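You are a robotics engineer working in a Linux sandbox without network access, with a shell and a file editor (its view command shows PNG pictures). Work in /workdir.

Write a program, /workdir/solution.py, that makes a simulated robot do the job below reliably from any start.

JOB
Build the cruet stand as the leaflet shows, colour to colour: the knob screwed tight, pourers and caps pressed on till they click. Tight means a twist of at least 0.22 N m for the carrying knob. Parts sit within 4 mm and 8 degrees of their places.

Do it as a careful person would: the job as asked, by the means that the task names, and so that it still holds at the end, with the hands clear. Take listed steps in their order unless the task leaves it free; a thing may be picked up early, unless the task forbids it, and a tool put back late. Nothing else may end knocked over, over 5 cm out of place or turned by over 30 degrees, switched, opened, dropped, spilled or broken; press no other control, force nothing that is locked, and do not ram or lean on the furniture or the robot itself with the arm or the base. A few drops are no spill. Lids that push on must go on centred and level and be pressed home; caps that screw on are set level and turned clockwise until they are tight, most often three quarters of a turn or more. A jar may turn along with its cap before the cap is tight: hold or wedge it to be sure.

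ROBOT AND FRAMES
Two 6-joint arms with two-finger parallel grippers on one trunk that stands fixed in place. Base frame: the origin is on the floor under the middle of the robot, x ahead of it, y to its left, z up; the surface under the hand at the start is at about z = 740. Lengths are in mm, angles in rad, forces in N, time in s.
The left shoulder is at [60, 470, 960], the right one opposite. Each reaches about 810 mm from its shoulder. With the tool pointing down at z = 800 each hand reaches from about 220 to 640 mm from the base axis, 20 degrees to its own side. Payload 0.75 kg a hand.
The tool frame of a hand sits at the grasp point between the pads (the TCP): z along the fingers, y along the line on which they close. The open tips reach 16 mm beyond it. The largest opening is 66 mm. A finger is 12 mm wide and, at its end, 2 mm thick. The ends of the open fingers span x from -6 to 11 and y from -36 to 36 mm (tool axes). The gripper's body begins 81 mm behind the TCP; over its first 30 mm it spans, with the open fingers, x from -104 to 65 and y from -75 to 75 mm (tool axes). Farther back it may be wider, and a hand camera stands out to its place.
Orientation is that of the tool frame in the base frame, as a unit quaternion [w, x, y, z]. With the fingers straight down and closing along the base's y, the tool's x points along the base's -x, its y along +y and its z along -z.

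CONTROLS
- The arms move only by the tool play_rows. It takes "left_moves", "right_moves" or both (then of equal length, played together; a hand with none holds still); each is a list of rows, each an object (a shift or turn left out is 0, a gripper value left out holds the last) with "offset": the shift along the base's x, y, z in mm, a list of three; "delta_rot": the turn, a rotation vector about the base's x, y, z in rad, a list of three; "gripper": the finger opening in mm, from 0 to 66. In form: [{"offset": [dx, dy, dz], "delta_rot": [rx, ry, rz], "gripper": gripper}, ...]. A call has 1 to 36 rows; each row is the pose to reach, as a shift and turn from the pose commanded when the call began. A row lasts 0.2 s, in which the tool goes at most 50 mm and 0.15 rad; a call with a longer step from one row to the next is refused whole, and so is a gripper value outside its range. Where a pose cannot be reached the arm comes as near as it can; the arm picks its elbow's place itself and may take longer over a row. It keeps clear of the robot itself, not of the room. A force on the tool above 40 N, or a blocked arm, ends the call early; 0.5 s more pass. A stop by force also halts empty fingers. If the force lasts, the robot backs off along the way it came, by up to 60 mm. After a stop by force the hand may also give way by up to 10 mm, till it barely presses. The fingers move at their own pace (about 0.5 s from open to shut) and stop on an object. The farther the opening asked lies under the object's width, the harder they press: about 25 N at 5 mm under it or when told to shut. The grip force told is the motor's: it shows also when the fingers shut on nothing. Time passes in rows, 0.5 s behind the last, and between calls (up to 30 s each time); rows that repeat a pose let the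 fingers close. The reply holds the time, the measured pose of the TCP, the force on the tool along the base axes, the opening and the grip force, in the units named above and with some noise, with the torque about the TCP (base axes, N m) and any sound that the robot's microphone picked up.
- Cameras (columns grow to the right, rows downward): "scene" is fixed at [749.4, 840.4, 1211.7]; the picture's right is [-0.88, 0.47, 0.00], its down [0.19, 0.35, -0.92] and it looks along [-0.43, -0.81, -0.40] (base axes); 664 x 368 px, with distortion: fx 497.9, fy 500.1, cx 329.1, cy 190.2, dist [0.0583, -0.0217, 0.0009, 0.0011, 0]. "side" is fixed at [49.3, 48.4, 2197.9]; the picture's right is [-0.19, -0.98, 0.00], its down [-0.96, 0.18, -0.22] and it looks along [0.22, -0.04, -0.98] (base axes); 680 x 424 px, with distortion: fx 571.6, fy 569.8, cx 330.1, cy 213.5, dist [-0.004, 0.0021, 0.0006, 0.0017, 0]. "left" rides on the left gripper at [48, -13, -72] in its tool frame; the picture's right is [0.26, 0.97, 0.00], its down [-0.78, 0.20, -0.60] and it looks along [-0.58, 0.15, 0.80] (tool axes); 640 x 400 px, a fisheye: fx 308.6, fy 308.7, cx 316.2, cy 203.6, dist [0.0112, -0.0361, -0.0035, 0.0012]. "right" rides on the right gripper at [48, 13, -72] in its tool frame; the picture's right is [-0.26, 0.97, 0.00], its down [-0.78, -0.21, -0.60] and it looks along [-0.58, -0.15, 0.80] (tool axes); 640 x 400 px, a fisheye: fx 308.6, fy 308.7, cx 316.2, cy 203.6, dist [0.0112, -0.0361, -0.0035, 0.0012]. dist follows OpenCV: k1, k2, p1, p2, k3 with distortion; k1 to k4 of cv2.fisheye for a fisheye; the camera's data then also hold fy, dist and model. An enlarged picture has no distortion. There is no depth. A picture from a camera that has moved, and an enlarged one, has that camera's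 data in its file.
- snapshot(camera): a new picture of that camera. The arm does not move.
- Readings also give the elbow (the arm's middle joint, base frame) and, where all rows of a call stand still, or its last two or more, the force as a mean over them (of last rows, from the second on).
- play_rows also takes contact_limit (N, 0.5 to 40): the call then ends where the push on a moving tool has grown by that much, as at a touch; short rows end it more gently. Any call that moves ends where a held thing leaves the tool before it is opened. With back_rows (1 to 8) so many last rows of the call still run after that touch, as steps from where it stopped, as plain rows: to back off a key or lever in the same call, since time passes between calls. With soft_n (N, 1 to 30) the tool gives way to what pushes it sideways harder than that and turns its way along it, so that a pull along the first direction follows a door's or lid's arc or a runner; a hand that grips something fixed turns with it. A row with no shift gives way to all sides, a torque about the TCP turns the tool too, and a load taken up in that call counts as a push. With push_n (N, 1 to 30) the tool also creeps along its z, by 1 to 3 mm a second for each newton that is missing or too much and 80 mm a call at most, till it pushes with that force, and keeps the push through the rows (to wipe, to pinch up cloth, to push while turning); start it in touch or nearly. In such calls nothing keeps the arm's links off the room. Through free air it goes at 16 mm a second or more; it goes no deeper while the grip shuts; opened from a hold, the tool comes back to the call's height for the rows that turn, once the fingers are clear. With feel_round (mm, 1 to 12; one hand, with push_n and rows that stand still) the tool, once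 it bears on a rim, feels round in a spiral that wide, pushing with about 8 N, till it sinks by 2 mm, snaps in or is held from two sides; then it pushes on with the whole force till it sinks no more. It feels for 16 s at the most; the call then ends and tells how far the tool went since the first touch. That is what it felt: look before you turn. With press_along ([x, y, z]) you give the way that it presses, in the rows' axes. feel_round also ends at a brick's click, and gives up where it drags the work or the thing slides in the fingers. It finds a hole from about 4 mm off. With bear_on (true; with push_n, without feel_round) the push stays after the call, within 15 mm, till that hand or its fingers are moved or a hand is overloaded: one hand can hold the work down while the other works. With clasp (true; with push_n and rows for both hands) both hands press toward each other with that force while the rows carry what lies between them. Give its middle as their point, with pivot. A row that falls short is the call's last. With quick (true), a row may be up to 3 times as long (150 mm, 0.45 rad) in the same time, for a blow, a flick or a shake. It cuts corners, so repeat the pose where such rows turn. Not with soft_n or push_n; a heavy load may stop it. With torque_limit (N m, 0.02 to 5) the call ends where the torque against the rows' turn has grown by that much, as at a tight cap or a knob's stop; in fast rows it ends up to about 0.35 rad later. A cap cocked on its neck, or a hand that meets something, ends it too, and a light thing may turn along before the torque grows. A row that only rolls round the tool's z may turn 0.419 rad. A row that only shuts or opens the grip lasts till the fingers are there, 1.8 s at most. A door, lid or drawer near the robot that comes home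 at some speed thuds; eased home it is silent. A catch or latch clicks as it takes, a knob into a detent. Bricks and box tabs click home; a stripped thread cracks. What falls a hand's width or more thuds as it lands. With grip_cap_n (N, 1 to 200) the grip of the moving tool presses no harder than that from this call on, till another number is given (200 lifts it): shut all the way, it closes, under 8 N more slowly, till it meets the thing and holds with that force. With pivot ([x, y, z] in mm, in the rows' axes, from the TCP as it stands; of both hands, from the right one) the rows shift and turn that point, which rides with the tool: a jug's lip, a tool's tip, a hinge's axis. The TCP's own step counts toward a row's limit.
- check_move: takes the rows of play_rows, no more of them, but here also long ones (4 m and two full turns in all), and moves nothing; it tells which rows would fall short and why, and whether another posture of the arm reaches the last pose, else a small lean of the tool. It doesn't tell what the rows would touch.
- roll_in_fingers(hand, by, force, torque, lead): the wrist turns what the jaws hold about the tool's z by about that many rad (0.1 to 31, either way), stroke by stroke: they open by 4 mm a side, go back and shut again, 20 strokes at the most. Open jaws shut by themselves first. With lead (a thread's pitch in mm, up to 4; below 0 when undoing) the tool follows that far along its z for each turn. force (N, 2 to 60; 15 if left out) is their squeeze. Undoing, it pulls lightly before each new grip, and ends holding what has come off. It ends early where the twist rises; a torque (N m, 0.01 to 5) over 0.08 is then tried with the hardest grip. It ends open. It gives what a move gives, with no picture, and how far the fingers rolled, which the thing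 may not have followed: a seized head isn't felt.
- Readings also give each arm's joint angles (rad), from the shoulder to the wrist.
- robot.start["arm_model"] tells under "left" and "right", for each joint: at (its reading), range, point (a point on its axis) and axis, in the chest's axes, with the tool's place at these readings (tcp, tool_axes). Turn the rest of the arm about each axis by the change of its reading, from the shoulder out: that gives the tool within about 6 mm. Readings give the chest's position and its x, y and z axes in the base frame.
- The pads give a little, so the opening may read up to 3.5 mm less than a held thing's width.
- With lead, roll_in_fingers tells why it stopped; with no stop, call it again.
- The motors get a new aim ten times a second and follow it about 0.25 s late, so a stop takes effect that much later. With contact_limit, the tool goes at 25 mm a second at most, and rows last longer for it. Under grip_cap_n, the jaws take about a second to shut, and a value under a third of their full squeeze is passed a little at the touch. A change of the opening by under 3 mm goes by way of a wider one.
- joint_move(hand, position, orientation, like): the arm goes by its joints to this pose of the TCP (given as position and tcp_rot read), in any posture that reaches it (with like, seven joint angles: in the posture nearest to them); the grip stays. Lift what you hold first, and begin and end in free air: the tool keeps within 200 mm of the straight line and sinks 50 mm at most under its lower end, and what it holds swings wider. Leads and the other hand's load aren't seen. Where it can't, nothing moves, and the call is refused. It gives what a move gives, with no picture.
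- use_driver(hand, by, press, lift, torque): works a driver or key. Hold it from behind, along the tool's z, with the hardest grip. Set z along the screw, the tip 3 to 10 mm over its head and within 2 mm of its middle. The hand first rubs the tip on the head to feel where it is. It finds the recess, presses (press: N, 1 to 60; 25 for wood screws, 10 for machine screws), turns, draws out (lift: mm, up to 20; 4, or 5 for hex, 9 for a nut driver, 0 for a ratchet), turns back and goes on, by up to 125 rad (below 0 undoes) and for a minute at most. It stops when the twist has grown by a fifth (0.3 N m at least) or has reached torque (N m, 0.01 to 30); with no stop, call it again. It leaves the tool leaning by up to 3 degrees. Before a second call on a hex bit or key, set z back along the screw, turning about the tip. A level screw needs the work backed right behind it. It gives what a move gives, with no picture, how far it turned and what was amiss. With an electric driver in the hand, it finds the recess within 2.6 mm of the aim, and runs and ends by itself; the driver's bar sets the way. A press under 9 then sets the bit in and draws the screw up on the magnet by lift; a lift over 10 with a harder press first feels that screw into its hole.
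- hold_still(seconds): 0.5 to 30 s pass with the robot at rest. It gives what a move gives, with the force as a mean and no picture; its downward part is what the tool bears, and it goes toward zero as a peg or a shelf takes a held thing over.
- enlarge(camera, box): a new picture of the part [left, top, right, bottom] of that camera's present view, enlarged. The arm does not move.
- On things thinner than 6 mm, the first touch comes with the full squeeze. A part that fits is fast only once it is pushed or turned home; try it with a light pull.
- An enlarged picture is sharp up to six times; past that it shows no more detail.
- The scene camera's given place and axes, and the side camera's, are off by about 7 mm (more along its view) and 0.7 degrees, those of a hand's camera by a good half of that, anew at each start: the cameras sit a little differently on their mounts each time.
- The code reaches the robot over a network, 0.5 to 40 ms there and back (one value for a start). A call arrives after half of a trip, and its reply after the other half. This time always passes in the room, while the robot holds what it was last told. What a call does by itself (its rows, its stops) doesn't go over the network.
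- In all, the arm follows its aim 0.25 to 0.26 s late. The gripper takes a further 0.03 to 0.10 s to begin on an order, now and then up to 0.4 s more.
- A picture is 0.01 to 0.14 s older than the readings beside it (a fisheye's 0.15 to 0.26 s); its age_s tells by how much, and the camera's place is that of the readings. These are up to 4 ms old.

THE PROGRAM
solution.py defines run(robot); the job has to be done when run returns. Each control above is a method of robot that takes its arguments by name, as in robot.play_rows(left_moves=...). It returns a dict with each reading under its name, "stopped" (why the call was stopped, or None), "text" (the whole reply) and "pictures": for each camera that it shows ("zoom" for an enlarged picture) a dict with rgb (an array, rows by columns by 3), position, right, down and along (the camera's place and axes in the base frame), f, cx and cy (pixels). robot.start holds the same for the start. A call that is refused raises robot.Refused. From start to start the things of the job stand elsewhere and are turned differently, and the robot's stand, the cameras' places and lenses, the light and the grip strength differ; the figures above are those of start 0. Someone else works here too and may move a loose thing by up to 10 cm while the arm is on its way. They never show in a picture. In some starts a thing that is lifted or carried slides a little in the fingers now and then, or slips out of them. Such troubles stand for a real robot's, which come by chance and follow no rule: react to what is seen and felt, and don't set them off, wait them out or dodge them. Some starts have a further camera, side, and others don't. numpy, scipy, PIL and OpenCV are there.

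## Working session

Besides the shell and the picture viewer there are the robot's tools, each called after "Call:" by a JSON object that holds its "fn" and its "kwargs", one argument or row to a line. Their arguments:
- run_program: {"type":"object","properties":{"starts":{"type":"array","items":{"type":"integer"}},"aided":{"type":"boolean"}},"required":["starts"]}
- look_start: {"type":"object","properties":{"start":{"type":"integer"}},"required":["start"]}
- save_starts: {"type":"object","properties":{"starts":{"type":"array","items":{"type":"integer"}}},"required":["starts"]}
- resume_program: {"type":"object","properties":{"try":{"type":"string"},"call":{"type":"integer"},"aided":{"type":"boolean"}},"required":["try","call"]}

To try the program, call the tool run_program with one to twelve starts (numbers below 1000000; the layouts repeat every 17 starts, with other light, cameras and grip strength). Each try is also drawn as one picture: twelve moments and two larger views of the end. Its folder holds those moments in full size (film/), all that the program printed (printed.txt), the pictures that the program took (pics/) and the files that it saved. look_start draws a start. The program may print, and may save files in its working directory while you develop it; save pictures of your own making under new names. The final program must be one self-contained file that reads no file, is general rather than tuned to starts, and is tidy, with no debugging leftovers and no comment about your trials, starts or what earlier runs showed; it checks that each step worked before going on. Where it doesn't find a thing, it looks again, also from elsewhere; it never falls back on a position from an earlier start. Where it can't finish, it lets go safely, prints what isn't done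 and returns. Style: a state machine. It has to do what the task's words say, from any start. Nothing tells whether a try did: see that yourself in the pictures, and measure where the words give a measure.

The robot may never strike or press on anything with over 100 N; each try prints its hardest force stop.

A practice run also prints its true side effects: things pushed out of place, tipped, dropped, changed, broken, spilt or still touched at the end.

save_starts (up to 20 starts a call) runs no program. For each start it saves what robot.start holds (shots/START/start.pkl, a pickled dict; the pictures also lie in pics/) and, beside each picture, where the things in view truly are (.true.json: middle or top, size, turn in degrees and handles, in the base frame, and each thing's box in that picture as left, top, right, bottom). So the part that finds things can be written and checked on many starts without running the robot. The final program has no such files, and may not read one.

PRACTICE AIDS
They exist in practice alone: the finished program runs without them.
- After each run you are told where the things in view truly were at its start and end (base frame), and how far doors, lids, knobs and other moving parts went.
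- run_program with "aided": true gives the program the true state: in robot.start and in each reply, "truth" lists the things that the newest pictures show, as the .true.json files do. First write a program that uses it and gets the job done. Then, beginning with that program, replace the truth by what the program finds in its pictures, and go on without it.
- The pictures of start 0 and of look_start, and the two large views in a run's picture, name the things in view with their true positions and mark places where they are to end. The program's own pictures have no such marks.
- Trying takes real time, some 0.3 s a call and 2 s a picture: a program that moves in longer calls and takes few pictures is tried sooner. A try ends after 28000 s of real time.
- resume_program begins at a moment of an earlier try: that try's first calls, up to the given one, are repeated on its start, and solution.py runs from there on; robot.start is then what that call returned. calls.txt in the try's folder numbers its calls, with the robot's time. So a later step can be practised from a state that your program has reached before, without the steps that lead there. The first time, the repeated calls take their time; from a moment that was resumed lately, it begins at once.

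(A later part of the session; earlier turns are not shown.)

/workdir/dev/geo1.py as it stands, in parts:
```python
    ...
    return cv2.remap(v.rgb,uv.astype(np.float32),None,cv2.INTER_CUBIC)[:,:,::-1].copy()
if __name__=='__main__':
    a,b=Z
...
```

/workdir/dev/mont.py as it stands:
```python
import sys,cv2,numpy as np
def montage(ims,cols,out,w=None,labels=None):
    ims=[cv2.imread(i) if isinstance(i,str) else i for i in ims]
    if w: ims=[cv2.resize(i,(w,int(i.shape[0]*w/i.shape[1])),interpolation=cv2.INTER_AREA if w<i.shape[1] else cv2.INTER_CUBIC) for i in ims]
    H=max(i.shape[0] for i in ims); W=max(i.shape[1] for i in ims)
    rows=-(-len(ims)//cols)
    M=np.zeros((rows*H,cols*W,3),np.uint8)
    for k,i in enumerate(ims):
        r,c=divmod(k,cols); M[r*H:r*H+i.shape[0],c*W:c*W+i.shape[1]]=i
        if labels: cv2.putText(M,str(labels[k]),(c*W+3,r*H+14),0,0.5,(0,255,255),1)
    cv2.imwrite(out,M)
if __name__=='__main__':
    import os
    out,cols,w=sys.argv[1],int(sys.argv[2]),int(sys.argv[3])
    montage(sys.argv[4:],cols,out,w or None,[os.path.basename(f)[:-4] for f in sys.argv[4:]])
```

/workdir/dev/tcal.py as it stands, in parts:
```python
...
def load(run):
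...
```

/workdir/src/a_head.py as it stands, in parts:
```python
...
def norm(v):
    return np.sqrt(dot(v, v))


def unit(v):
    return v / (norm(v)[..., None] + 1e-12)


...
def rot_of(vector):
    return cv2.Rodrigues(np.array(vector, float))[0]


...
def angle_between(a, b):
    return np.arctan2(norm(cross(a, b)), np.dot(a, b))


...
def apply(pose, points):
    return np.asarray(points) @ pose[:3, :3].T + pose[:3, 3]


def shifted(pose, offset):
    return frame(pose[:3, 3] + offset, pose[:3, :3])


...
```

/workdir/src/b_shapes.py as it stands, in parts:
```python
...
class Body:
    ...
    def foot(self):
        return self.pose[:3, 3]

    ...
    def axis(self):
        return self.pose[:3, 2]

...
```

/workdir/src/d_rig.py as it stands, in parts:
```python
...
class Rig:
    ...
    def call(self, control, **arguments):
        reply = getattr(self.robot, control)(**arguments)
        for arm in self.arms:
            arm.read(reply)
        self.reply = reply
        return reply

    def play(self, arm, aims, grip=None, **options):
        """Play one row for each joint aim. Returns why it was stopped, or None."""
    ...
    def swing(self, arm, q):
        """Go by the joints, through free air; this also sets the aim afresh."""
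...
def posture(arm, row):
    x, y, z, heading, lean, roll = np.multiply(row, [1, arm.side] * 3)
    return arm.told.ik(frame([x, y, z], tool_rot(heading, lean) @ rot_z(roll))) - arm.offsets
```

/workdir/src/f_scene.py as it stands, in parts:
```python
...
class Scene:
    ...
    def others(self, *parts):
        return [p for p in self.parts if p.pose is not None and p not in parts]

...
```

```bash
cd /workdir && cat src/c_zfit.py src/d_rig.py src/e_find.py src/f_scene.py
```

```text
# --------------------------------------------------------------------------- fitting shapes

SEARCH = 12  # samples on either side of an edge


def visible_edges(body, view, spacing, screens):
    """The body's edge points that show in a view: place, way across, weight and piece."""
    rot = body.pose[:3, :3]
    found = [piece.edges((view.eye - body.foot) @ rot, spacing) for piece in body.pieces]
    piece = np.repeat(np.arange(len(found)), [len(rows[0]) for rows in found])
    points, tangents, ways, weights = map(np.concatenate, zip(*found))
    points = apply(body.pose, points)
    pixels, depth = view.project(points)
    keep = (depth > 20) & (abs(pixels - len(view.rgb) / 2) < len(view.rgb) / 2 - 5).all(1)
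    for screen in screens:
        if screen.may_hide(body, view.eye):
            keep[keep] = ~screen.hides(points[keep], view.eye)
    across = cross(points[keep] - view.eye, tangents[keep] @ rot.T)
    across *= np.where(dot(across, ways[keep] @ rot.T) < 0, -1, 1)[:, None]
    return points[keep], unit(across @ view.pose[:3, :2]), weights[keep], piece[keep]


class EdgeSearch:
    """The edges found in a picture on short lines across a body's expected edges."""

    def __init__(self, body, view, reach, screens):
        self.body, self.view = body, view
        per_mm = view.f / max(norm(body.middle - view.eye), 60)
        self.step = max(reach * per_mm / SEARCH, 0.5 * view.blur)
        spacing = max(4 * self.step / per_mm, body.radius / 25)
        points, self.across, self.weight, piece = visible_edges(body, view, spacing, screens)
        self.local = apply(inverse(body.pose), points)
        self.pixels = view.project(points)[0]
        if not len(points):
            return
        lines = self.pixels[:, None] + self.across[:, None] * (
            np.arange(-SEARCH - 3, SEARCH + 4)[:, None] * self.step)
        along = self.across[:, None, ::-1] * [1.5 * self.step, -1.5 * self.step]
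        rgb = sum(view.sample(lines + k * along, self.step) for k in (-1, 0, 1)) / 3
        slope = norm((rgb[:, 3:-1] - rgb[:, 1:-3]) / np.sqrt(rgb[:, 2:-2].mean(2, keepdims=True) + 40))
        before, here, after = slope[:, :-2], slope[:, 1:-1], slope[:, 2:]
        bend = np.maximum(2 * here - before - after, 1e-6)
        self.offsets = np.arange(-SEARCH, SEARCH + 1) + ((after - before) / bend / 2).clip(-1, 1)
        self.strength = ((here > before) & (here >= after)) * here**2 / (here**2 + 0.6**2)
        self.strength *= np.sqrt(here / (here.max(1, keepdims=True) + 1e-6))
        for k, solid in enumerate(body.pieces):
            own = piece == k
            if solid.colour in TINTS and own.any():
                like = likeness(rgb[own] * view.arm.gain, solid.colour)[0]
                inside, outside = like[:, :-6], like[:, 6:]
                self.strength[own] *= 0.1 + 0.9 * np.where(
                    self.weight[own, None] < 1, np.maximum(inside, outside), inside * (1 - 0.5 * outside))
            self.weight[own] *= solid.weight

    def match(self, shift, width):
        """For a camera shifted so: each line's miss in steps, its support, and its derivatives."""
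        points = apply(self.body.pose, self.local)
        pixels, depth = self.view.project(points - shift)
        miss = self.offsets - (dot(pixels - self.pixels, self.across) / self.step)[:, None]
        share = self.strength * np.exp(-0.5 * (miss / width) ** 2)
        total = share.sum(1)
        slant = dot(self.view.centre - pixels, self.across)
        by_shift = np.column_stack([self.across * self.view.f, slant]) @ self.view.pose[:3, :3].T
        by_shift /= (depth * self.step)[:, None]
        self.support = self.weight * total / (total + 0.1)
        self.quality = self.weight * np.minimum(1, 2 * total)
        return (share * miss).sum(1) / (total + 1e-9), by_shift, points


def fit(spreads, views, screens=(), reach=4.0, looseness=0.5):
    """Move bodies onto their edges in the views.

    spreads gives, for each body, how far its shift and turn may be off (base axes); each camera
    may be off by looseness. Returns the last searches and the cameras' shifts.
    """
    bodies = list(spreads)
    prior = np.r_[np.concatenate(list(spreads.values())), np.full(3 * len(views), looseness)] ** -2.0
    moved = np.zeros(len(prior))
    shifts = moved[6 * len(bodies):].reshape(-1, 3)
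    for span in [r for r in (reach, reach / 2, reach / 4) if r > 2] + [1.5]:
        searches = [EdgeSearch(body, view, span, [*bodies, *screens, *view.hands])
                    for body in bodies for view in views]
        searches = [search for search in searches if len(search.local)]
        for width in (6, 4.5, 3, 3, 2, 2) if span > 2 else (3, 2, 1.5, 1.5, 1.5, 1.5):
            normal, pull = np.diag(prior), -prior * moved
            for search in searches:
                b, v = bodies.index(search.body), views.index(search.view)
                miss, by_shift, points = search.match(shifts[v], width)
                rows = np.hstack([by_shift, cross(points - search.body.middle, by_shift), -by_shift])
                index = np.append(6 * b + np.arange(6), 6 * len(bodies) + 3 * v + np.arange(3))
                weighted = rows.T * search.support / width**2
                normal[index[:, None], index] += weighted @ rows
                pull[index] += weighted @ miss
            step = np.linalg.solve(normal, pull)
            moved += step
            for body, own in zip(bodies, step[:6 * len(bodies)].reshape(-1, 6)):
                body.pose = shifted(turned(body.pose, rot_of(own[3:]), body.middle), own[:3])
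    for body in bodies:
        own = [search for search in searches if search.body is body]
        body.match = sum(s.quality.sum() for s in own) / (sum(s.weight.sum() for s in own) + 5)
    fit.dbg = searches, np.linalg.inv(normal)  # DEV
    return shifts


# --------------------------------------------------------------------------- the robot

ROW_SHIFT, ROW_TURN, ROWS_PER_CALL = 48.0, 0.145, 36
WIDE_BOX = [120, 0, 510, 290]


class Rig:
    """The robot's calls, put in terms of joint aims and base-frame points."""

    def __init__(self, robot):
        self.robot = robot
        self.arms = [Arm(name, robot.start) for name in ("left", "right")]
        self.sounds = []

    def other(self, arm):
        return self.arms[arm is self.arms[0]]

    def call(self, control, **arguments):
        reply = getattr(self.robot, control)(**arguments)
        for arm in self.arms:
            arm.read(reply)
        self.reply = reply
        return reply

    def play(self, arm, aims, grip=None, **options):
        """Play one row for each joint aim. Returns why it was stopped, or None."""
        for first in range(0, len(aims), ROWS_PER_CALL):
            batch, begin, rows = aims[first:first + ROWS_PER_CALL], arm.told.fk(arm.aim), []
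            for aim in batch:
                pose = arm.told.fk(aim)
                rows.append({"offset": (pose[:3, 3] - begin[:3, 3]).tolist(),
                             "delta_rot": vector_of(pose[:3, :3] @ begin[:3, :3].T).tolist()})
            if grip is not None:
                rows[0]["gripper"] = float(grip)
            reply = self.call("play_rows", **{arm.name + "_moves": rows}, **options)
            arm.aim = batch[-1]
            if reply["stopped"]:
                return reply["stopped"]
        return None

    def swing(self, arm, q):
        """Go by the joints, through free air; this also sets the aim afresh."""
        aim = q - arm.sag(q)
        pose = arm.told.fk(aim)
        self.call("joint_move", hand=arm.name, position=pose[:3, 3].tolist(),
                  orientation=np.roll(Rotation.from_matrix(pose[:3, :3]).as_quat(), 1).tolist(),
                  like=np.insert(aim * arm.signs, 2, 0.0).tolist())
        arm.aim = aim

    def picture(self, arm, box):
        reply = self.robot.enlarge(camera=arm.name, box=[float(v) for v in box])
        return View(arm, reply["pictures"]["zoom"])

    def close_up(self, arm, centre, radius):
        """An enlarged picture of a ball in the base frame."""
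        local = apply(inverse(arm.tool @ arm.mount), centre)
        rim = local + ring(radius, 0, 16) @ rot_between(UP, unit(local)).T
        pixels = fisheye_pixels(arm.lens, rim)
        size = np.array(arm.lens["rgb"].shape[1::-1])
        low = np.clip(pixels.min(0), 0, size - 40)
        return self.picture(arm, np.r_[low, np.clip(pixels.max(0), low + 40, size)])


# Poses of the left hand (x, y, z, heading, lean, roll); the right hand takes their mirror images.
PARKED = (300, 420, 1030, 0, 0, 0)
SURVEY = [(470, 380, 1040, 0.1, 0.1, -0.2), (460, 170, 1000, 1.2, 0.6, 0.4),
          (520, 260, 1000, 1.3, 0.8, -0.2), (300, 50, 1020, 0.7, 0.6, 0.0),
          (230, 230, 1050, 0.8, 0.5, 0.8), (250, -20, 1040, -0.9, 0.6, -0.4),
          (500, -10, 1050, -1.1, 0.7, 0.9), (520, 120, 1070, -1.4, 0.6, 0.9),
          (590, 390, 1010, -0.9, 0.0, 1.2), (560, 380, 1010, -1.7, 0.0, 0.2),
          (550, 380, 1060, -1.6, -0.3, 0.0), (360, 390, 1010, -1.9, -0.3, -0.2),
          (360, 390, 1040, -0.6, 0.4, 0.3), (370, 400, 1000, -1.8, 0.1, -1.0)]


def posture(arm, row):
    x, y, z, heading, lean, roll = np.multiply(row, [1, arm.side] * 3)
    return arm.told.ik(frame([x, y, z], tool_rot(heading, lean) @ rot_z(roll))) - arm.offsets


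# --------------------------------------------------------------------------- finding things

# The tilts, in degrees, at which a part can come to rest.
RESTING_TILTS = {"stand": [0], "cruet": [0, 90], "column": [0, 90], "knob": [0, 83, 180],
                 "pourer": [0, 55, 70, 90, 110], "collar": [0, 28, 90], "washer": [0], "cap": [0, 90]}
LOOSE, UPRIGHT = np.array([8, 8, 5, 0.2, 0.2, 0.2]), np.array([3, 3, 1, 0.002, 0.002, 0.05])


class Evidence:
    """What a set of wide views tells about the space over the table, on a grid."""

    CORNER = np.array([150.0, -740.0, TABLE_Z + 2])
    EXTENT = np.array([720, 1440, 100])
    CELL, FINE = 4.0, 2.0

    def __init__(self, views):
        self.views = views

    def flatten(self, view, image, z, cell):
        """The picture thrown onto a level plane; rows run along x, columns along y."""
        scale = len(image) / len(view.rgb)
        lens = np.r_[np.c_[np.eye(2) * view.f, view.centre] * scale, [UP]]
        plane = np.c_[[0, cell, 0], [cell, 0, 0], np.r_[self.CORNER[:2], z] - view.eye]
        return cv2.warpPerspective(image, lens @ view.pose[:3, :3].T @ plane,
                                   (self.EXTENT[1::-1] / cell).astype(int),
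                                   flags=cv2.INTER_LINEAR | cv2.WARP_INVERSE_MAP)

    def table_colour(self):
        rgb = np.vstack([self.flatten(v, v.rgb * v.clear_mask[..., None], TABLE_Z, 10)[17:50, 20:125]
                         for v in self.views]).reshape(-1, 3).astype(float)
        rgb = rgb[rgb[:, 0] > 70]
        warmth = rgb[:, 0] / (rgb[:, 2] + 1)
        low, high = np.percentile(warmth, [55, 92])
        return np.median(rgb[(warmth > low) & (warmth < high)], 0)

    @cached_property
    def votes(self):
        """For each colour and cell, the share of the views that see that colour there."""
        shape = (self.EXTENT / self.CELL).astype(int)
        total = np.zeros((shape[2], 3, *shape[:2], 3), np.float32)
        for view in self.views:
            rgb = view.pyramid[1] * view.arm.gain.astype(np.float32)
            layers = np.dstack(likeness(rgb, *TINTS) + [np.ones_like(rgb[..., 0])])
            layers = (layers * 255).astype(np.uint8) * view.clear_mask[::2, ::2, None]
            for k, image in enumerate(np.dsplit(layers, 3)):
                image = image.copy()
                for level, z in zip(total, self.CORNER[2] + self.CELL * np.arange(shape[2])):
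                    cv2.accumulate(self.flatten(view, image, z, self.CELL), level[k])
        total = total.transpose(1, 4, 2, 3, 0).reshape(9, *shape)
        return dict(zip(TINTS, total[:-1] / (total[-1] + 100)))

    def strokes(self, z):
        """The edges that the views agree on at a height; a complex number holds twice their angle."""
        total, count = 0, 1
        for view in self.views:
            grey = np.log(view.rgb.mean(2, dtype=np.float32) + 15)
            flat = self.flatten(view, grey, z, self.FINE)
            seen = cv2.erode(self.flatten(view, view.clear_mask, z, self.FINE), np.ones((5, 5)))
            slope = (cv2.Sobel(flat, -1, 0, 1) + 1j * cv2.Sobel(flat, -1, 1, 0)) ** 2
            total, count = total + seen * slope / (abs(slope) + 0.1), count + seen
        return total / count

    def flat_places(self, part, z, yaws):
        """For each fine cell, the best match of the part's outline from above, and its yaw."""
        points, tangents = [np.vstack(rows) for rows in list(zip(
            *[piece.edges(1e5 * UP, self.FINE) for piece in part.pieces if piece.weight == 1]))[:2]]
        spectrum, scores = fft.fft2(self.strokes(z)), []
        for yaw in yaws:
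            stencil = np.zeros_like(spectrum)
            cells = np.round(-points @ rot_z(yaw).T / self.FINE).astype(int)
            np.add.at(stencil, (cells[:, 0], cells[:, 1]),
                      -((tangents[:, 0] - 1j * tangents[:, 1]) * np.exp(-1j * yaw)) ** 2)
            scores.append(fft.ifft2(spectrum * fft.fft2(stencil)).real / len(points))
        return np.max(scores, 0), yaws[np.argmax(scores, 0)]

    def flat_poses(self, part, foot_z, top, yaws, count, apart):
        scores, best_yaw = self.flat_places(part, foot_z + top, yaws)
        for _ in range(count):
            cell = np.unravel_index(scores.argmax(), scores.shape)
            yield scores[cell], frame(np.r_[self.CORNER[:2] + np.multiply(cell, self.FINE), foot_z],
                                      rot_z(best_yaw[cell]))
            cv2.circle(scores, (int(cell[1]), int(cell[0])), int(apart / self.FINE), -1, -1)

    def table_edges(self):
        """The x of the table's near edge and the y of its right edge."""
        strokes = self.strokes(TABLE_Z).real
        near = ndimage.maximum_filter1d(strokes[15:100, 100:620], 5, 0).sum(1).argmax() + 15
        right = ndimage.maximum_filter1d(-strokes[80:, :115], 3, 1).sum(0).argmax()
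        return self.CORNER[:2] + np.array([near, right]) * self.FINE

    def vote(self, colour, points):
        cells = ((points - self.CORNER) / self.CELL + 0.5).astype(np.int32)
        volume = self.votes[colour]
        return volume.take(np.ravel_multi_index(np.moveaxis(cells, -1, 0), volume.shape, "clip"))

    def colour_score(self, part, rot, feet):
        """How well the part's colours fill it, and no more than it, with its foot at these places."""
        inside, outside = [], []
        for colour, core, halo in colour_probes(part.kind, part.colour):
            inside.append(self.vote(colour, feet[:, None] + core @ rot.T).mean(1))
            outside.append(self.vote(colour, feet[:, None] + halo @ rot.T).mean(1))
        return np.prod(inside, 0) ** (1 / len(inside)) - 0.7 * np.mean(outside, 0)

    def coloured_poses(self, part, ground, count):
        """The likeliest resting poses of a part; ground(places) is the height that bears it."""
        colour, core, _ = colour_probes(part.kind, part.colour)[-1]
        width = max(1, round(np.ptp(core[:, 0]) / self.CELL / 2))
        peaks = ndimage.uniform_filter(self.votes[colour], (width, width, 1)).max(2)
        spots = self.CORNER + self.CELL * np.c_[np.argwhere(peaks >= 0), np.zeros(peaks.size)]
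        spots = spots[np.argsort(-peaks.ravel())[:4000]]
        spots[:, 2] = ground(spots)
        spots = spots[np.isfinite(spots[:, 2])][:400]
        found = []
        for tilt in np.radians(RESTING_TILTS[part.kind]):
            turns = 48 if part.kind == "stand" else 16 if 0 < tilt < 3 else 1
            for rot in [rot_z(k * 2 * np.pi / turns) @ rot_y(tilt) for k in range(turns)]:
                feet = spots - np.r_[(rot @ core.mean(0))[:2], (part.skin @ rot[2]).min()]
                scores = self.colour_score(part, rot, feet) + 0.04 * (tilt == 0)
                found += [(scores[k], frame(feet[k], rot), spots[k]) for k in np.argsort(-scores)[:120]]
        found.sort(key=lambda entry: -entry[0])
        chosen = []
        for score, pose, spot in found:
            if all(norm(at - spot) > 11 or other[:3, 2] @ pose[:3, 2] < 0.8 for _, other, at in chosen):
                chosen.append((score, pose, spot))
            if len(chosen) == count or score < found[0][0] - 0.25:
                break
        return [entry[:2] for entry in chosen]

    def explain(self, part):
        """Take a found part's colours out of the votes."""
        reach = np.array([-1, 1])[:, None] * (part.radius + 10)
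        low, high = np.clip((part.middle + reach - self.CORNER) / self.CELL, 0, self.EXTENT / self.CELL)
        cells = np.mgrid[tuple(map(slice, low.astype(int), high.astype(int)))].reshape(3, -1)
        local = apply(inverse(part.pose), self.CORNER + cells.T * self.CELL)
        for piece in part.pieces:
            distance = piece.distance(local)
            for colour, volume in self.votes.items():
                volume[tuple(cells[:, distance < (5 if colour == piece.colour else 0)])] = 0


@lru_cache(maxsize=None)
def colour_probes(kind, colour):
    """For each coloured piece of a part: its colour, points in it and points round the part."""
    part, probes = Part(kind, colour), []
    rng = np.random.default_rng(0)
    for piece in part.pieces:
        if piece.colour in TINTS:
            points = rng.uniform(piece.low - 10, piece.high + 10, (20000, 3))
            clear = np.min([other.distance(points) for other in part.pieces], 0)
            probes.append((piece.colour, points[piece.distance(points) < 0.1][:60],
                           points[(clear > 5) & (clear < 10)][:60]))
    return probes


def best_views(views, part, screens, count):
    """The views that show the part best, from different sides."""
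    probes = apply(part.pose, part.skin[:: 1 + len(part.skin) // 20])
    worth = []
    for view in views:
        pixels = view.project(probes)[0].astype(np.float32)
        seen = cv2.remap(view.clear_mask, pixels[None], None, cv2.INTER_NEAREST)[0] > 0
        for screen in screens:
            if seen.any() and screen.may_hide(part, view.eye):
                seen &= ~screen.hides(probes, view.eye)
        worth.append(seen.mean() ** 2 * view.f / norm(part.middle - view.eye))
    worth, chosen = np.array(worth), []
    sights = unit(np.array([view.eye for view in views]) - part.middle)
    while len(chosen) < count and worth.max() > 0.05:
        chosen.append(views[worth.argmax()])
        worth *= np.minimum(1, norm(sights - sights[worth.argmax()]) / 0.7)
    return chosen


def settle(part, views, screens, reach):
    """Fit a resting part to the views; one that is nearly upright is taken to be so."""
    fit({part: UPRIGHT * 2 if part.kind in ("stand", "tray") else LOOSE}, views, screens, reach, 0.3)
    if angle_between(part.axis, UP) < 0.9 / part.radius:
        part.pose = turned(part.pose, rot_between(part.axis, UP), part.middle)
        fit({part: UPRIGHT}, views, screens, 0, 0.3)


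def mouth_evidence(cap, views):
    """Above 0 where the cap's hole shows at its foot, below 0 where it shows at its other end."""
    evidence = 0.0
    for view, (z, sign) in itertools.product(views, ((0, 1), (cap.height, -1))):
        points = apply(cap.pose, np.vstack([ring(2.2, z, 12), ring(5.2, z, 12)]))
        facing = -sign * cap.axis @ unit(view.eye - cap.middle)
        pixels = view.project(points)[0]
        if facing > 0.3 and pixels.min() > 0 and pixels.max() < len(view.rgb):
            rgb = view.sample(pixels[None], 1)[0] * view.arm.gain
            if likeness(rgb[12:], cap.colour)[0].mean() > 0.7:
                middle, rim = np.log(rgb.max(1) + 12).reshape(2, -1)
                hollow = abs(np.median(rim) - middle).mean()
                evidence += sign * facing * np.clip(hollow - 0.08, -0.08, 0.08)
    return evidence


def leaflet_from(points):
    """The leaflet's easel, from the points that were matched on its face."""
    points = points[(points[:, 0] > 550) & (points[:, 0] < 950) & (abs(points[:, 2] - 890) < 135)]
    best = []
    for yaw in np.arange(-0.7, 0.7, 0.01):
        local = (points - TABLE_Z * UP) @ rot_z(yaw)
        foot = local[:, 0] - local[:, 2] * np.tan(np.radians(30))
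        near = abs(foot - foot[:, None]) < 3
        members = near[near.sum(1).argmax()]
        if members.sum() > len(best):
            best = local[members]
            middle = np.percentile(best[:, 1], [2, 98]).mean()
            pose = frame(rot_z(yaw) @ [foot[members].mean(), middle, TABLE_Z], rot_z(yaw))
    half = max(215, 425 - np.ptp(np.percentile(best[:, 1], [2, 98])) / 2)
    return Body([Block([(x, y, z) for x, z in ((-3, 0), (160, 275), (190, 0)) for y in (-half, half)])], pose)


SURE = 0.6


class Scene:
    """Everything on the table, as last seen."""

    def __init__(self, views, points):
        evidence = Evidence(views)
        self.near_edge, self.right_edge = evidence.table_edges()
        self.leaflet = leaflet_from(points)
        self.fixtures = [self.leaflet, *[Body([Block.box(*sides)], frame()) for sides in (
            [(self.near_edge, 1000), (-900, 900), (600, TABLE_Z)],  # the table
            [(-300, 190), (-900, 900), (600, 836)],  # the robot's own deck
            [(-300, 1000), (-1000, self.right_edge - 15), (600, 1600)])]]  # the wall
        self.stand = Part("stand")
        self.parts = [self.stand, *[Part("cruet", colour) for colour in COLOURS[::-1]],
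                      Part("column"), Part("knob"), *[Part("pourer", colour) for colour in COLOURS],
                      Part("guard"), Part("collar"), Part("washer"),
                      *[Part("cap", colour) for colour in COLOURS]]
        self.trays = []
        self.find_trays(evidence)
        self.find(self.parts, evidence)

    def part(self, kind, colour=None):
        return next(p for p in self.parts if (p.kind, p.colour) == (kind, colour))

    def others(self, *parts):
        return [p for p in self.parts if p.pose is not None and p not in parts]

    def ground(self, places):
        """The height of the table or tray under each place; infinite off the table."""
        heights = np.full(len(places), TABLE_Z)
        for tray in self.trays:
            local = apply(inverse(tray.pose), places)
            heights[(abs(local[:, :2]) < tray.bounds[1][:2]).all(1)] += TRAY_HEIGHT
        off = (places[:, 0] < self.near_edge) | (abs(places[:, 1] - self.right_edge - 595) > 595)
        off |= self.leaflet.pieces[0].distance(apply(inverse(self.leaflet.pose), places) * [1, 1, 0] + UP) < 0
        return np.where(off, np.inf, heights)

    def find_trays(self, evidence):
        trays = []
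        for _, pose in evidence.flat_poses(Part("tray"), TABLE_Z, TRAY_HEIGHT, np.arange(-0.4, 0.41, 0.02), 2, 270):
            shade = np.median([view.sample(view.project(apply(pose, ring(60, 8, 12)))[0][None], 2) * view.arm.gain
                               for view in best_views(evidence.views, Part("tray", None, pose), [], 4)])
            trays.append((shade, pose))
        trays.sort(key=lambda entry: entry[0])
        self.trays = [Part("tray", colour, pose) for colour, (_, pose) in zip(("grey", "white"), trays)]
        for tray in self.trays:
            settle(tray, best_views(evidence.views, tray, [], 6), [], 5)

    def find(self, parts, evidence):
        """Search the whole table for these parts. One that isn't found is left without a pose."""
        for part in parts:
            part.pose = None
        for known in self.others():
            evidence.explain(known)
        for part in parts:
            if part.kind == "guard":
                poses = [found for z in (TABLE_Z, TABLE_Z + TRAY_HEIGHT) for found in
                         evidence.flat_poses(part, z, 3, np.arange(0, np.pi / 2, 0.035), 1, 0)]
            else:
                poses = [found for lift in ((0, 8) if part.kind == "washer" else (0,)) for found in
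                         evidence.coloured_poses(part, lambda places: self.ground(places) + lift, 24)]
            best = 0.15
            part.dbg = []  # DEV
            for score, pose in poses:
                trial = part.at(pose)
                views = best_views(evidence.views, trial, self.others(part), 7)
                settle(trial, views, self.others(part), 9)
                if part.kind != "guard":
                    score = evidence.colour_score(part, trial.pose[:3, :3], trial.foot[None])[0]
                merit = trial.match * np.sqrt(max(score, 0))
                part.dbg.append((round(float(score), 2), round(float(trial.match), 2), trial.middle.round(), round(float(trial.axis[2]), 2)))  # DEV
                if merit > best:
                    best, part.pose, part.match = merit, trial.pose, trial.match
                    if trial.match > SURE and trial.axis[2] > 0.999:
                        break
            if part.pose is not None:
                evidence.explain(part)
```

```bash
cd /workdir && cat dev/lib.py dev/t9.py dev/t10.py dev/exp_survey.py dev/prep_sv.py; ls runs
```

```text
import glob,pickle,time,sys,os
_src=''.join(open(f).read() for f in sorted(glob.glob('/workdir/src/[a-y]_*.py')))
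open('/tmp/lib_%d.py'%os.getpid(),'w').write(_src)
exec(compile(_src,'/tmp/lib_%d.py'%os.getpid(),'exec'))
np.set_printoptions(precision=2,suppress=True,linewidth=200)
def look_pose(arm,eye,at,roll=0):
    z=unit(np.array(at,float)-eye); d=unit(UP-z*z[2]); R=np.c_[np.cross(d,z),d,z]@rot_z(roll)
    return frame(eye,R)@inverse(arm.mount)

NAMES={'cruet stand':('stand',None),'olive oil cruet':('cruet','green'),'sesame oil cruet':('cruet','yellow'),'wine vinegar cruet':('cruet','red'),'cider vinegar cruet':('cruet','blue'),'beech column':('column',None),'neck guard':('guard',None),'beech collar':('collar',None),'brass washer':('washer',None),'carrying knob':('knob',None),**{c+' pourer':('pourer',c) for c in COLOURS},**{c+' dust cap':('cap',c) for c in COLOURS}}
def true_part(t):
    p=Part(*NAMES[t['name']]); p.pose=frame([*t['centre'][:2],t['foot_top_z'][0]],rot_z(np.radians(t['yaw']+180*(p.kind=='stand')))); return p
def overlay(v,bodies,screens=(),shift=0,sp=None,crop=None,size=None):
    k=1; lo=np.zeros(2); im=v.rgb[:,:,::-1].copy()
    if crop is not None:
        c,d=v.project(crop[0]); r=crop[1]*v.f/d; lo=c-r; k=size/(2*r)
        im=cv2.warpAffine(im,np.c_[np.eye(2)*k,-lo*k],(size,size),flags=cv2.INTER_CUBIC)
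    for b in bodies:
        P,n,w,_=visible_edges(b,v,sp or max(.7,7*norm(b.middle-v.eye)/v.f/k),[*bodies,*screens,*v.hands])
        for u,ww in zip((v.project(P-shift)[0]-lo)*k,w): cv2.circle(im,tuple(int(x) for x in u*16),12,(255,0,255) if ww==1 else (255,255,0),-1,cv2.LINE_AA,4)
    return im[::-1,::-1].copy()
from mont import montage
from lib import *
out=pickle.load(open('cols.pkl','rb'))
for s in map(int,sys.argv[1:]):
    arms,V,T,X=pickle.load(open(f'sv/{s}.pkl','rb')); t=time.time(); W=out[s][0]
    for a in arms: a.gain=TABLE_COLOUR/Evidence([v for v in V if v.arm is a]).table_colour()
    S=Scene(V,X); msg=f'{s} {time.time()-t:.0f}s trays {[round(float(p.match),2) for p in S.trays]}'
    for n,k in NAMES.items():
        p=S.part(*k)
        if p.pose is None: msg+=f'\n   MISSING {p} {sorted(p.dbg,key=lambda d:-d[1])[:2]}'; continue
        if n not in T:
            if p.axis[2]<.99: msg+=f'\n   ({p} {p.middle} {p.axis} {p.match:.2f} {mouth_evidence(p,V):.2f})'
            continue
        e=p.middle-apply(W,T[n]['centre']); tl=np.degrees(angle_between(p.axis,UP))
        if norm(e)>2.7 or abs(tl-T[n]['tilt'])>3: msg+=f'\n   {p} {e} tilt {tl:.0f}/{T[n]["tilt"]} {sorted(p.dbg,key=lambda d:-d[1])[:2]}'
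    msg+='\n   '+' '.join(f'{p.kind[:3]}{p.match:.2f}'+(f'/{len(p.dbg)}' if len(p.dbg)>1 else '') for p in S.others())
    print(msg,flush=True); pickle.dump(S,open(f'sv/scene{s}.pkl','wb'))
from lib import *
ims=[]
for a in sys.argv[1:]:
    s,k,c=a.split(','); arms,V,T,X=pickle.load(open(f'sv/{s}.pkl','rb')); S=pickle.load(open(f'sv/scene{s}.pkl','rb')); p=S.part(k,c or None)
    for v in best_views(V,p,S.others(p),3): ims.append(overlay(v,[p],S.others(p),crop=(p.middle,p.radius*1.1),size=300))
montage(ims,6,'a.png')
import sys; sys.path.insert(0,'/workdir/dev')
from lib import *
def run(robot):
    rig=Rig(robot); V=[]; TT=[]
    for a in rig.arms: rig.swing(a,posture(a,PARKED))
    for a in rig.arms:
        for row in SURVEY:
            rig.swing(a,posture(a,row))
            if rig.reply['stopped']: print(rig.reply['text'])
            rig.call('hold_still',seconds=.5); r=robot.enlarge(camera=a.name,box=WIDE_BOX); V.append(View(a,r['pictures']['zoom'])); TT.append(r.get('truth'))
        rig.swing(a,posture(a,PARKED))
    pickle.dump((rig.arms,V,robot.start['truth'],TT),open('survey.pkl','wb'))
    print('\n'*60)
from lib import *
for f in sys.argv[1:]:
    s=int(f.split('start')[1].split('/')[0]); arms,V,T0,TT=pickle.load(open(f,'rb')); t=time.time()
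    e=calibrate(arms,V); T={t['name']:t for t in T0}; moved=[]
    for k,tt in enumerate(TT):
        for x in tt or []:
            if x['name'] in T and norm(np.subtract(x['centre'],T[x['name']]['centre']))>3: moved.append((k,x['name']))
            T[x['name']]=x
    print(s,round(e,2),len(calibrate.dbg[0]),round(time.time()-t,1),len(T),moved,arms[0].offsets*1e3,flush=True)
    pickle.dump((arms,V,T,calibrate.dbg[0]),open(f'sv/{s}.pkl','wb'))
002_start5
003_start5
004_start1000
004_start2001
004_start5
005_start6
006_start170
006_start171
006_start172
006_start173
006_start174
006_start175
006_start176
006_start177
006_start178
006_start179
006_start180
006_start181
007_start182
007_start183
007_start184
007_start185
007_start186
```

View /workdir/start0/pics/000_scene.png

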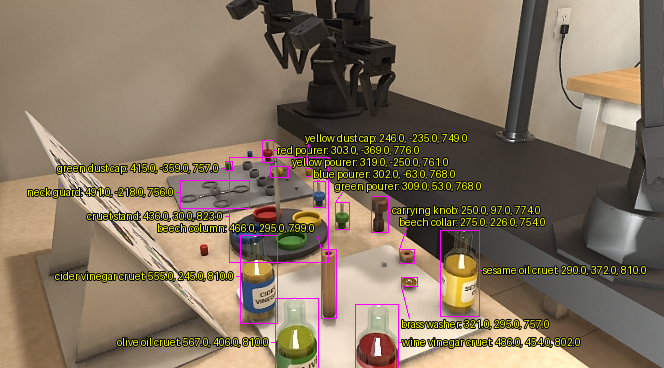

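```bash
cd /workdir/dev && cat > draw.py <<'EOF'
from lib import *
COL={'green':(0,160,0),'yellow':(0,200,230),'red':(0,0,220),'blue':(220,60,0),None:(60,60,60),'grey':(150,150,150),'white':(210,210,210)}
def top(S,k=.55,extra=()):
    im=np.full((int(680*k),int(1250*k),3),255,np.uint8)
    px=lambda P:np.c_[(600-P[:,1])*k,(860-P[:,0])*k].astype(np.int32)
    for b in S.trays+[S.leaflet]: cv2.polylines(im,[cv2.convexHull(px(apply(b.pose,b.pieces[0].corners)))],True,(150,150,150))
    cv2.line(im,*[tuple(map(int,p)) for p in px(np.array([[S.near_edge,600],[S.near_edge,-650]]))],(0,0,0))
    for p in S.others():
        for u in px(apply(p.pose,p.skin)): cv2.circle(im,tuple(map(int,u)),0,COL[p.colour] if p.kind not in('column','collar','washer','knob') else {'column':(60,120,200),'collar':(200,0,200),'washer':(200,200,0),'knob':(20,40,90)}[p.kind])
    for P in extra:
        for u in px(P): cv2.circle(im,tuple(map(int,u)),0,(0,0,0))
    return im
if __name__=='__main__':
    ims=[]
    for s in range(170,187):
        S=pickle.load(open(f'sv/scene{s}.pkl','rb')); im=top(S,.42); cv2.putText(im,str(s%17),(5,20),0,.7,(0,0,0),2); cv2.rectangle(im,(0,0),im.shape[1::-1],(0,0,0)); ims.append(im)
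    ims.append(ims[-1]*0)
    cv2.imwrite('a.png',np.vstack([np.hstack(ims[i:i+3]) for i in range(0,18,3)]))
EOF
python draw.py; python - <<'EOF'
import sys; sys.path.insert(0,'/workdir/dev')
import os; os.chdir('/workdir/dev')
from lib import *
for s in range(170,187):
    S=pickle.load(open(f'sv/scene{s}.pkl','rb'))
    print(s%17,' '.join(f"{p.kind[:4]}{(p.colour or ' ')[0]}:{p.foot[2]-740:.0f}/{np.degrees(angle_between(p.axis,UP)):.0f}" for p in S.others() if p.kind in('guard','collar','washer','knob','column') or p.axis[2]<.99))
EOF
```

```text
0 colu :8/0 knob :-0/0 poury:22/92 guar :8/0 coll :8/0 wash :16/0
1 colu :8/0 knob :8/0 guar :8/0 coll :0/0 wash :16/0
2 cruer:23/90 crueg:23/90 colu :8/0 knob :-0/0 guar :8/0 coll :8/0 wash :16/0
3 colu :8/0 knob :8/0 pourb:7/59 guar :7/0 coll :8/0 wash :15/0
4 crueg:22/90 colu :7/0 knob :-0/0 guar :8/0 coll :4/23 wash :15/0 capg:8/91
5 colu :8/0 knob :0/0 guar :8/0 coll :8/0 wash :16/0 capb:8/83
6 colu :8/0 knob :-0/0 poury:7/68 guar :8/0 coll :8/0 wash :15/0
7 cruey:21/90 crueg:22/90 colu :7/0 knob :7/0 poury:13/90 guar :8/0 coll :0/0 wash :15/0 capg:7/90
8 colu :8/0 knob :-0/0 guar :8/0 coll :-0/0 wash :16/0 capg:7/90
9 colu :8/0 knob :8/0 guar :8/0 coll :0/0 wash :16/0
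10 cruer:24/90 colu :7/0 knob :-0/0 guar :8/0 coll :8/0 wash :16/0
11 cruey:23/90 colu :8/0 knob :-1/0 guar :8/0 coll :7/0 wash :15/0
12 colu :8/0 knob :8/0 guar :8/0 coll :7/32 wash :16/0 capy:7/92
13 colu :7/0 knob :7/0 guar :8/0 coll :7/34 wash :16/0
14 colu :7/0 knob :7/0 guar :7/0 coll :7/0 wash :15/0 capy:7/91
15 cruer:22/91 colu :8/0 knob :8/0 guar :8/0 coll :7/0 wash :16/0 capr:7/91
16 colu :8/0 knob :-1/0 guar :8/0 coll :8/0 wash :16/0 capb:0/14
```

View /workdir/dev/a.png

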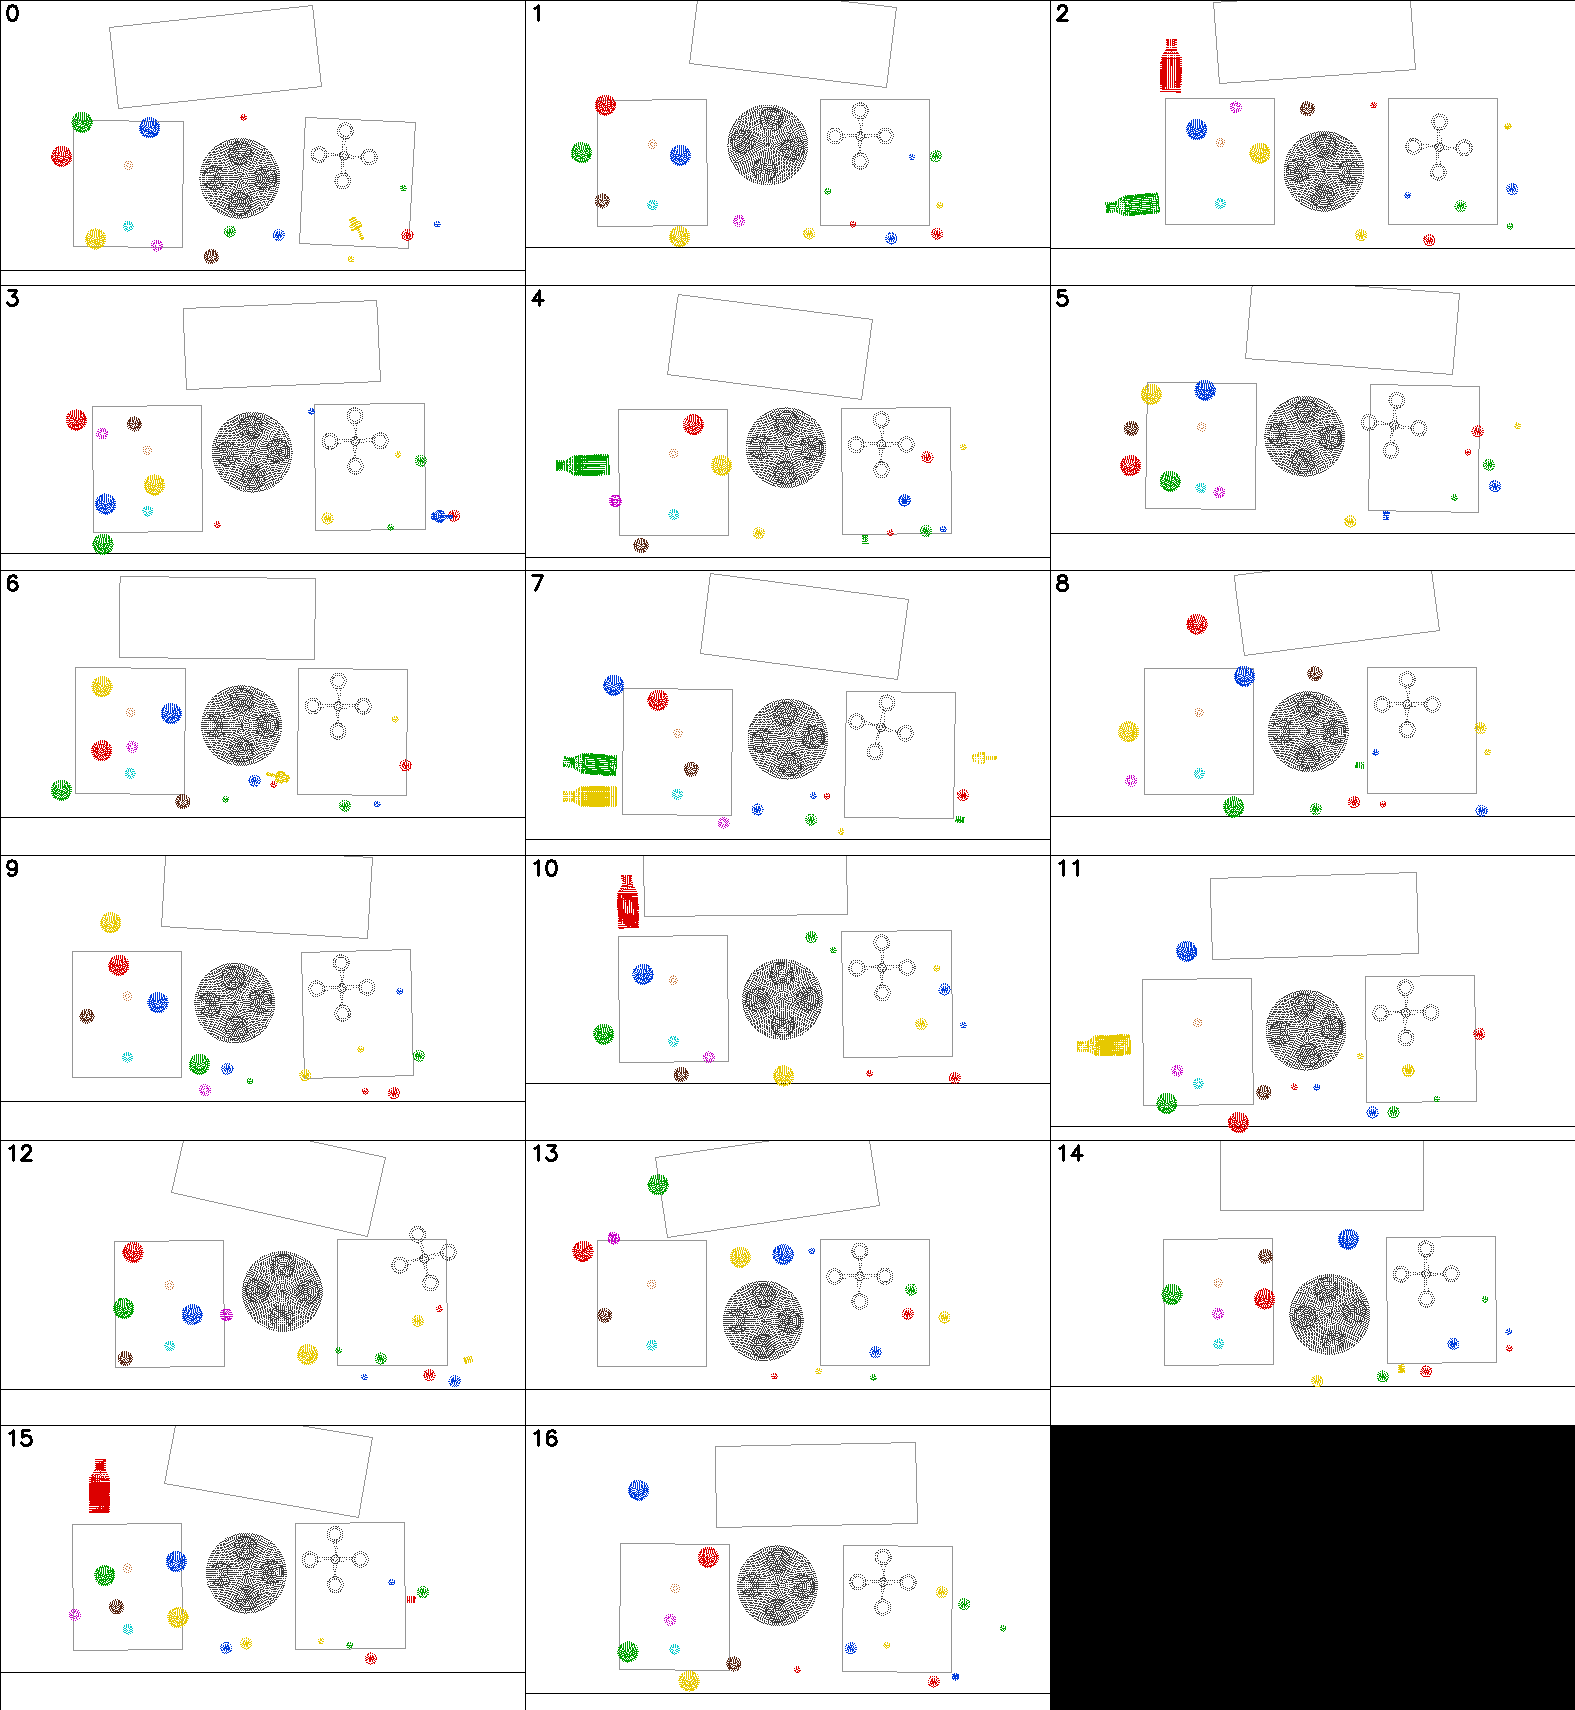

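```bash
cd /workdir && head -5 runs/007_start186/calls.txt | cut -c1-300; cat > dev/exp_fine.py <<'EOF'
import sys; sys.path.insert(0,'/workdir/dev')
from lib import *
def run(robot):
    rig=Rig(robot); L=[]; rng=np.random.default_rng(1)
    def log(a,tag,goal,way):
        r=rig.reply; L.append(dict(arm=a.name,tag=tag,goal=goal,way=way,aim=a.aim.copy(),q=a.q.copy(),sag=a.sag(a.q),F=np.r_[r[a.name+'_force'],r[a.name+'_moment']],t=r['clock'],st=r['stopped'],raw=r[a.name+'_joint angles'],pos=r[a.name+'_position']))
    for a in rig.arms: rig.swing(a,posture(a,PARKED))
    for a in rig.arms:
        for row in [(470,0,1010,-.85,.85,0),(450,30,1030,-.4,.9,0),(380,330,990,-.9,.8,0)]:
            rig.swing(a,posture(a,row)); T0=a.tool
            for k in range(14):
                d=rng.normal(size=3); d=unit(d)*rng.choice([1,2,5,15]); T=shifted(a.tool,d-.3*(a.tool-T0)[:3,3]); T[:3,:3]=rot_of(rng.normal(size=3)*.01)@T0[:3,:3]
                goal=a.ik(T); n=3 if norm(d)<6 else 5; t=np.arange(1,n+1)/n; t=t*t*(3-2*t)
                way=np.clip((goal-a.q)/.001,-1,1); path=[a.q+(goal-a.q)*s for s in t]
                rig.play(a,[q-a.sag(q)+way*JOINT_PLAY for q in path]); log(a,'move',goal,way)
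                if k%3==0:
                    rig.call('hold_still',seconds=.5); log(a,'h1',goal,way)
                if k%6==0:
                    rig.call('hold_still',seconds=2); log(a,'h2',goal,way)
        rig.swing(a,posture(a,PARKED))
    pickle.dump(L,open('fine.pkl','wb'))
EOF
cp dev/exp_fine.py solution.py
```

```text
1 1.4 s joint_move
2 2.9 s joint_move
3 4.3 s joint_move
4 5.3 s hold_still
5 5.3 s enlarge
```

Call:
{"fn": "run_program", "kwargs": {
  "starts": [171,179],
  "aided": true
}}

```text
start 171: the program ran to its end; ended at 198 s after 142 calls; force stops 0; side effects: none; picture: runs/008_start171/film.png
truly, at the start (base frame, mm): cruet stand middle [513.0, 20.0, 823.0], turned -8.0 degrees; olive oil cruet middle [496.0, 464.0, 802.0], turned 67.0 degrees; sesame oil cruet middle [295.0, 231.0, 802.0], turned 53.0 degrees; wine vinegar cruet middle [609.0, 407.0, 810.0], turned -128.0 degrees; cider vinegar cruet middle [489.0, 229.0, 810.0], turned 24.0 degrees; beech column middle [516.0, 295.0, 799.0], turned -90.0 degrees; neck guard middle [534.0, -200.0, 756.0], turned -90.0 degrees; beech collar middle [333.0, 90.0, 746.0], turned 33.0 degrees; brass washer middle [371.0, 295.0, 757.0], turned -90.0 degrees; carrying knob middle [381.0, 415.0, 782.0], turned 50.0 degrees; green pourer middle [486.0, -380.0, 768.0], turned -69.0 degrees; yellow pourer middle [302.0, -78.0, 768.0], turned -150.0 degrees; red pourer middle [301.0, -382.0, 768.0], turned -130.0 degrees; blue pourer middle [290.0, -273.0, 768.0], turned 45.0 degrees; green dust cap middle [403.0, -122.0, 757.0], turned -39.0 degrees; yellow dust cap middle [369.0, -389.0, 749.0], turned 107.0 degrees
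truly, at the end (base frame, mm): cruet stand middle [513.0, 20.0, 823.0], turned -8.0 degrees; olive oil cruet middle [496.0, 464.0, 802.0], turned 67.0 degrees; sesame oil cruet middle [295.0, 231.0, 802.0], turned 53.0 degrees; wine vinegar cruet middle [609.0, 407.0, 810.0], turned -128.0 degrees; cider vinegar cruet middle [489.0, 229.0, 810.0], turned 24.0 degrees; beech column middle [516.0, 295.0, 799.0], turned -90.0 degrees; neck guard middle [534.0, -200.0, 756.0], turned -90.0 degrees; beech collar middle [333.0, 90.0, 746.0], turned 33.0 degrees; brass washer middle [371.0, 295.0, 757.0], turned -90.0 degrees; carrying knob middle [381.0, 415.0, 782.0], turned 50.0 degrees; green pourer middle [486.0, -380.0, 768.0], turned -69.0 degrees; yellow pourer middle [302.0, -78.0, 768.0], turned -150.0 degrees; red pourer middle [301.0, -382.0, 768.0], turned -130.0 degrees; blue pourer middle [290.0, -273.0, 768.0], turned 45.0 degrees; green dust cap middle [403.0, -122.0, 757.0], turned -39.0 degrees; yellow dust cap middle [369.0, -389.0, 749.0], turned 107.0 degrees

start 179: the program ran to its end; ended at 199 s after 142 calls; force stops 0; side effects: none; picture: runs/008_start179/film.png
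truly, at the start (base frame, mm): cruet stand middle [498.0, 40.0, 823.0], turned -87.0 degrees; olive oil cruet middle [352.0, 124.0, 802.0], turned -179.0 degrees; sesame oil cruet middle [690.0, 334.0, 802.0], turned 90.0 degrees; wine vinegar cruet middle [589.0, 315.0, 810.0], turned -91.0 degrees; cider vinegar cruet middle [500.0, 222.0, 810.0], turned -180.0 degrees; beech column middle [516.0, 295.0, 799.0], turned -90.0 degrees; neck guard middle [534.0, -216.0, 756.0], turned -88.0 degrees; beech collar middle [292.0, 110.0, 746.0], turned -159.0 degrees; brass washer middle [371.0, 295.0, 757.0], turned -90.0 degrees; carrying knob middle [468.0, 391.0, 782.0], turned 56.0 degrees; green pourer middle [373.0, -399.0, 768.0], turned 148.0 degrees; yellow pourer middle [327.0, -129.0, 776.0], turned -27.0 degrees; red pourer middle [284.0, -340.0, 768.0], turned 91.0 degrees; blue pourer middle [342.0, 57.0, 768.0], turned 174.0 degrees; green dust cap middle [313.0, 3.0, 749.0], turned -94.0 degrees; yellow dust cap middle [388.0, -261.0, 757.0], turned 22.0 degrees
truly, at the end (base frame, mm): cruet stand middle [498.0, 40.0, 823.0], turned -87.0 degrees; olive oil cruet middle [352.0, 124.0, 802.0], turned -179.0 degrees; sesame oil cruet middle [690.0, 334.0, 802.0], turned 90.0 degrees; wine vinegar cruet middle [589.0, 315.0, 810.0], turned -91.0 degrees; cider vinegar cruet middle [500.0, 222.0, 810.0], turned -180.0 degrees; beech column middle [516.0, 295.0, 799.0], turned -90.0 degrees; neck guard middle [534.0, -216.0, 756.0], turned -88.0 degrees; beech collar middle [292.0, 110.0, 746.0], turned -159.0 degrees; brass washer middle [371.0, 295.0, 757.0], turned -90.0 degrees; carrying knob middle [468.0, 391.0, 782.0], turned 56.0 degrees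; green pourer middle [373.0, -399.0, 768.0], turned 148.0 degrees; yellow pourer middle [327.0, -129.0, 776.0], turned -27.0 degrees; red pourer middle [284.0, -340.0, 768.0], turned 91.0 degrees; blue pourer middle [342.0, 57.0, 768.0], turned 174.0 degrees; green dust cap middle [313.0, 3.0, 749.0], turned -94.0 degrees; yellow dust cap middle [388.0, -261.0, 757.0], turned 22.0 degrees
```

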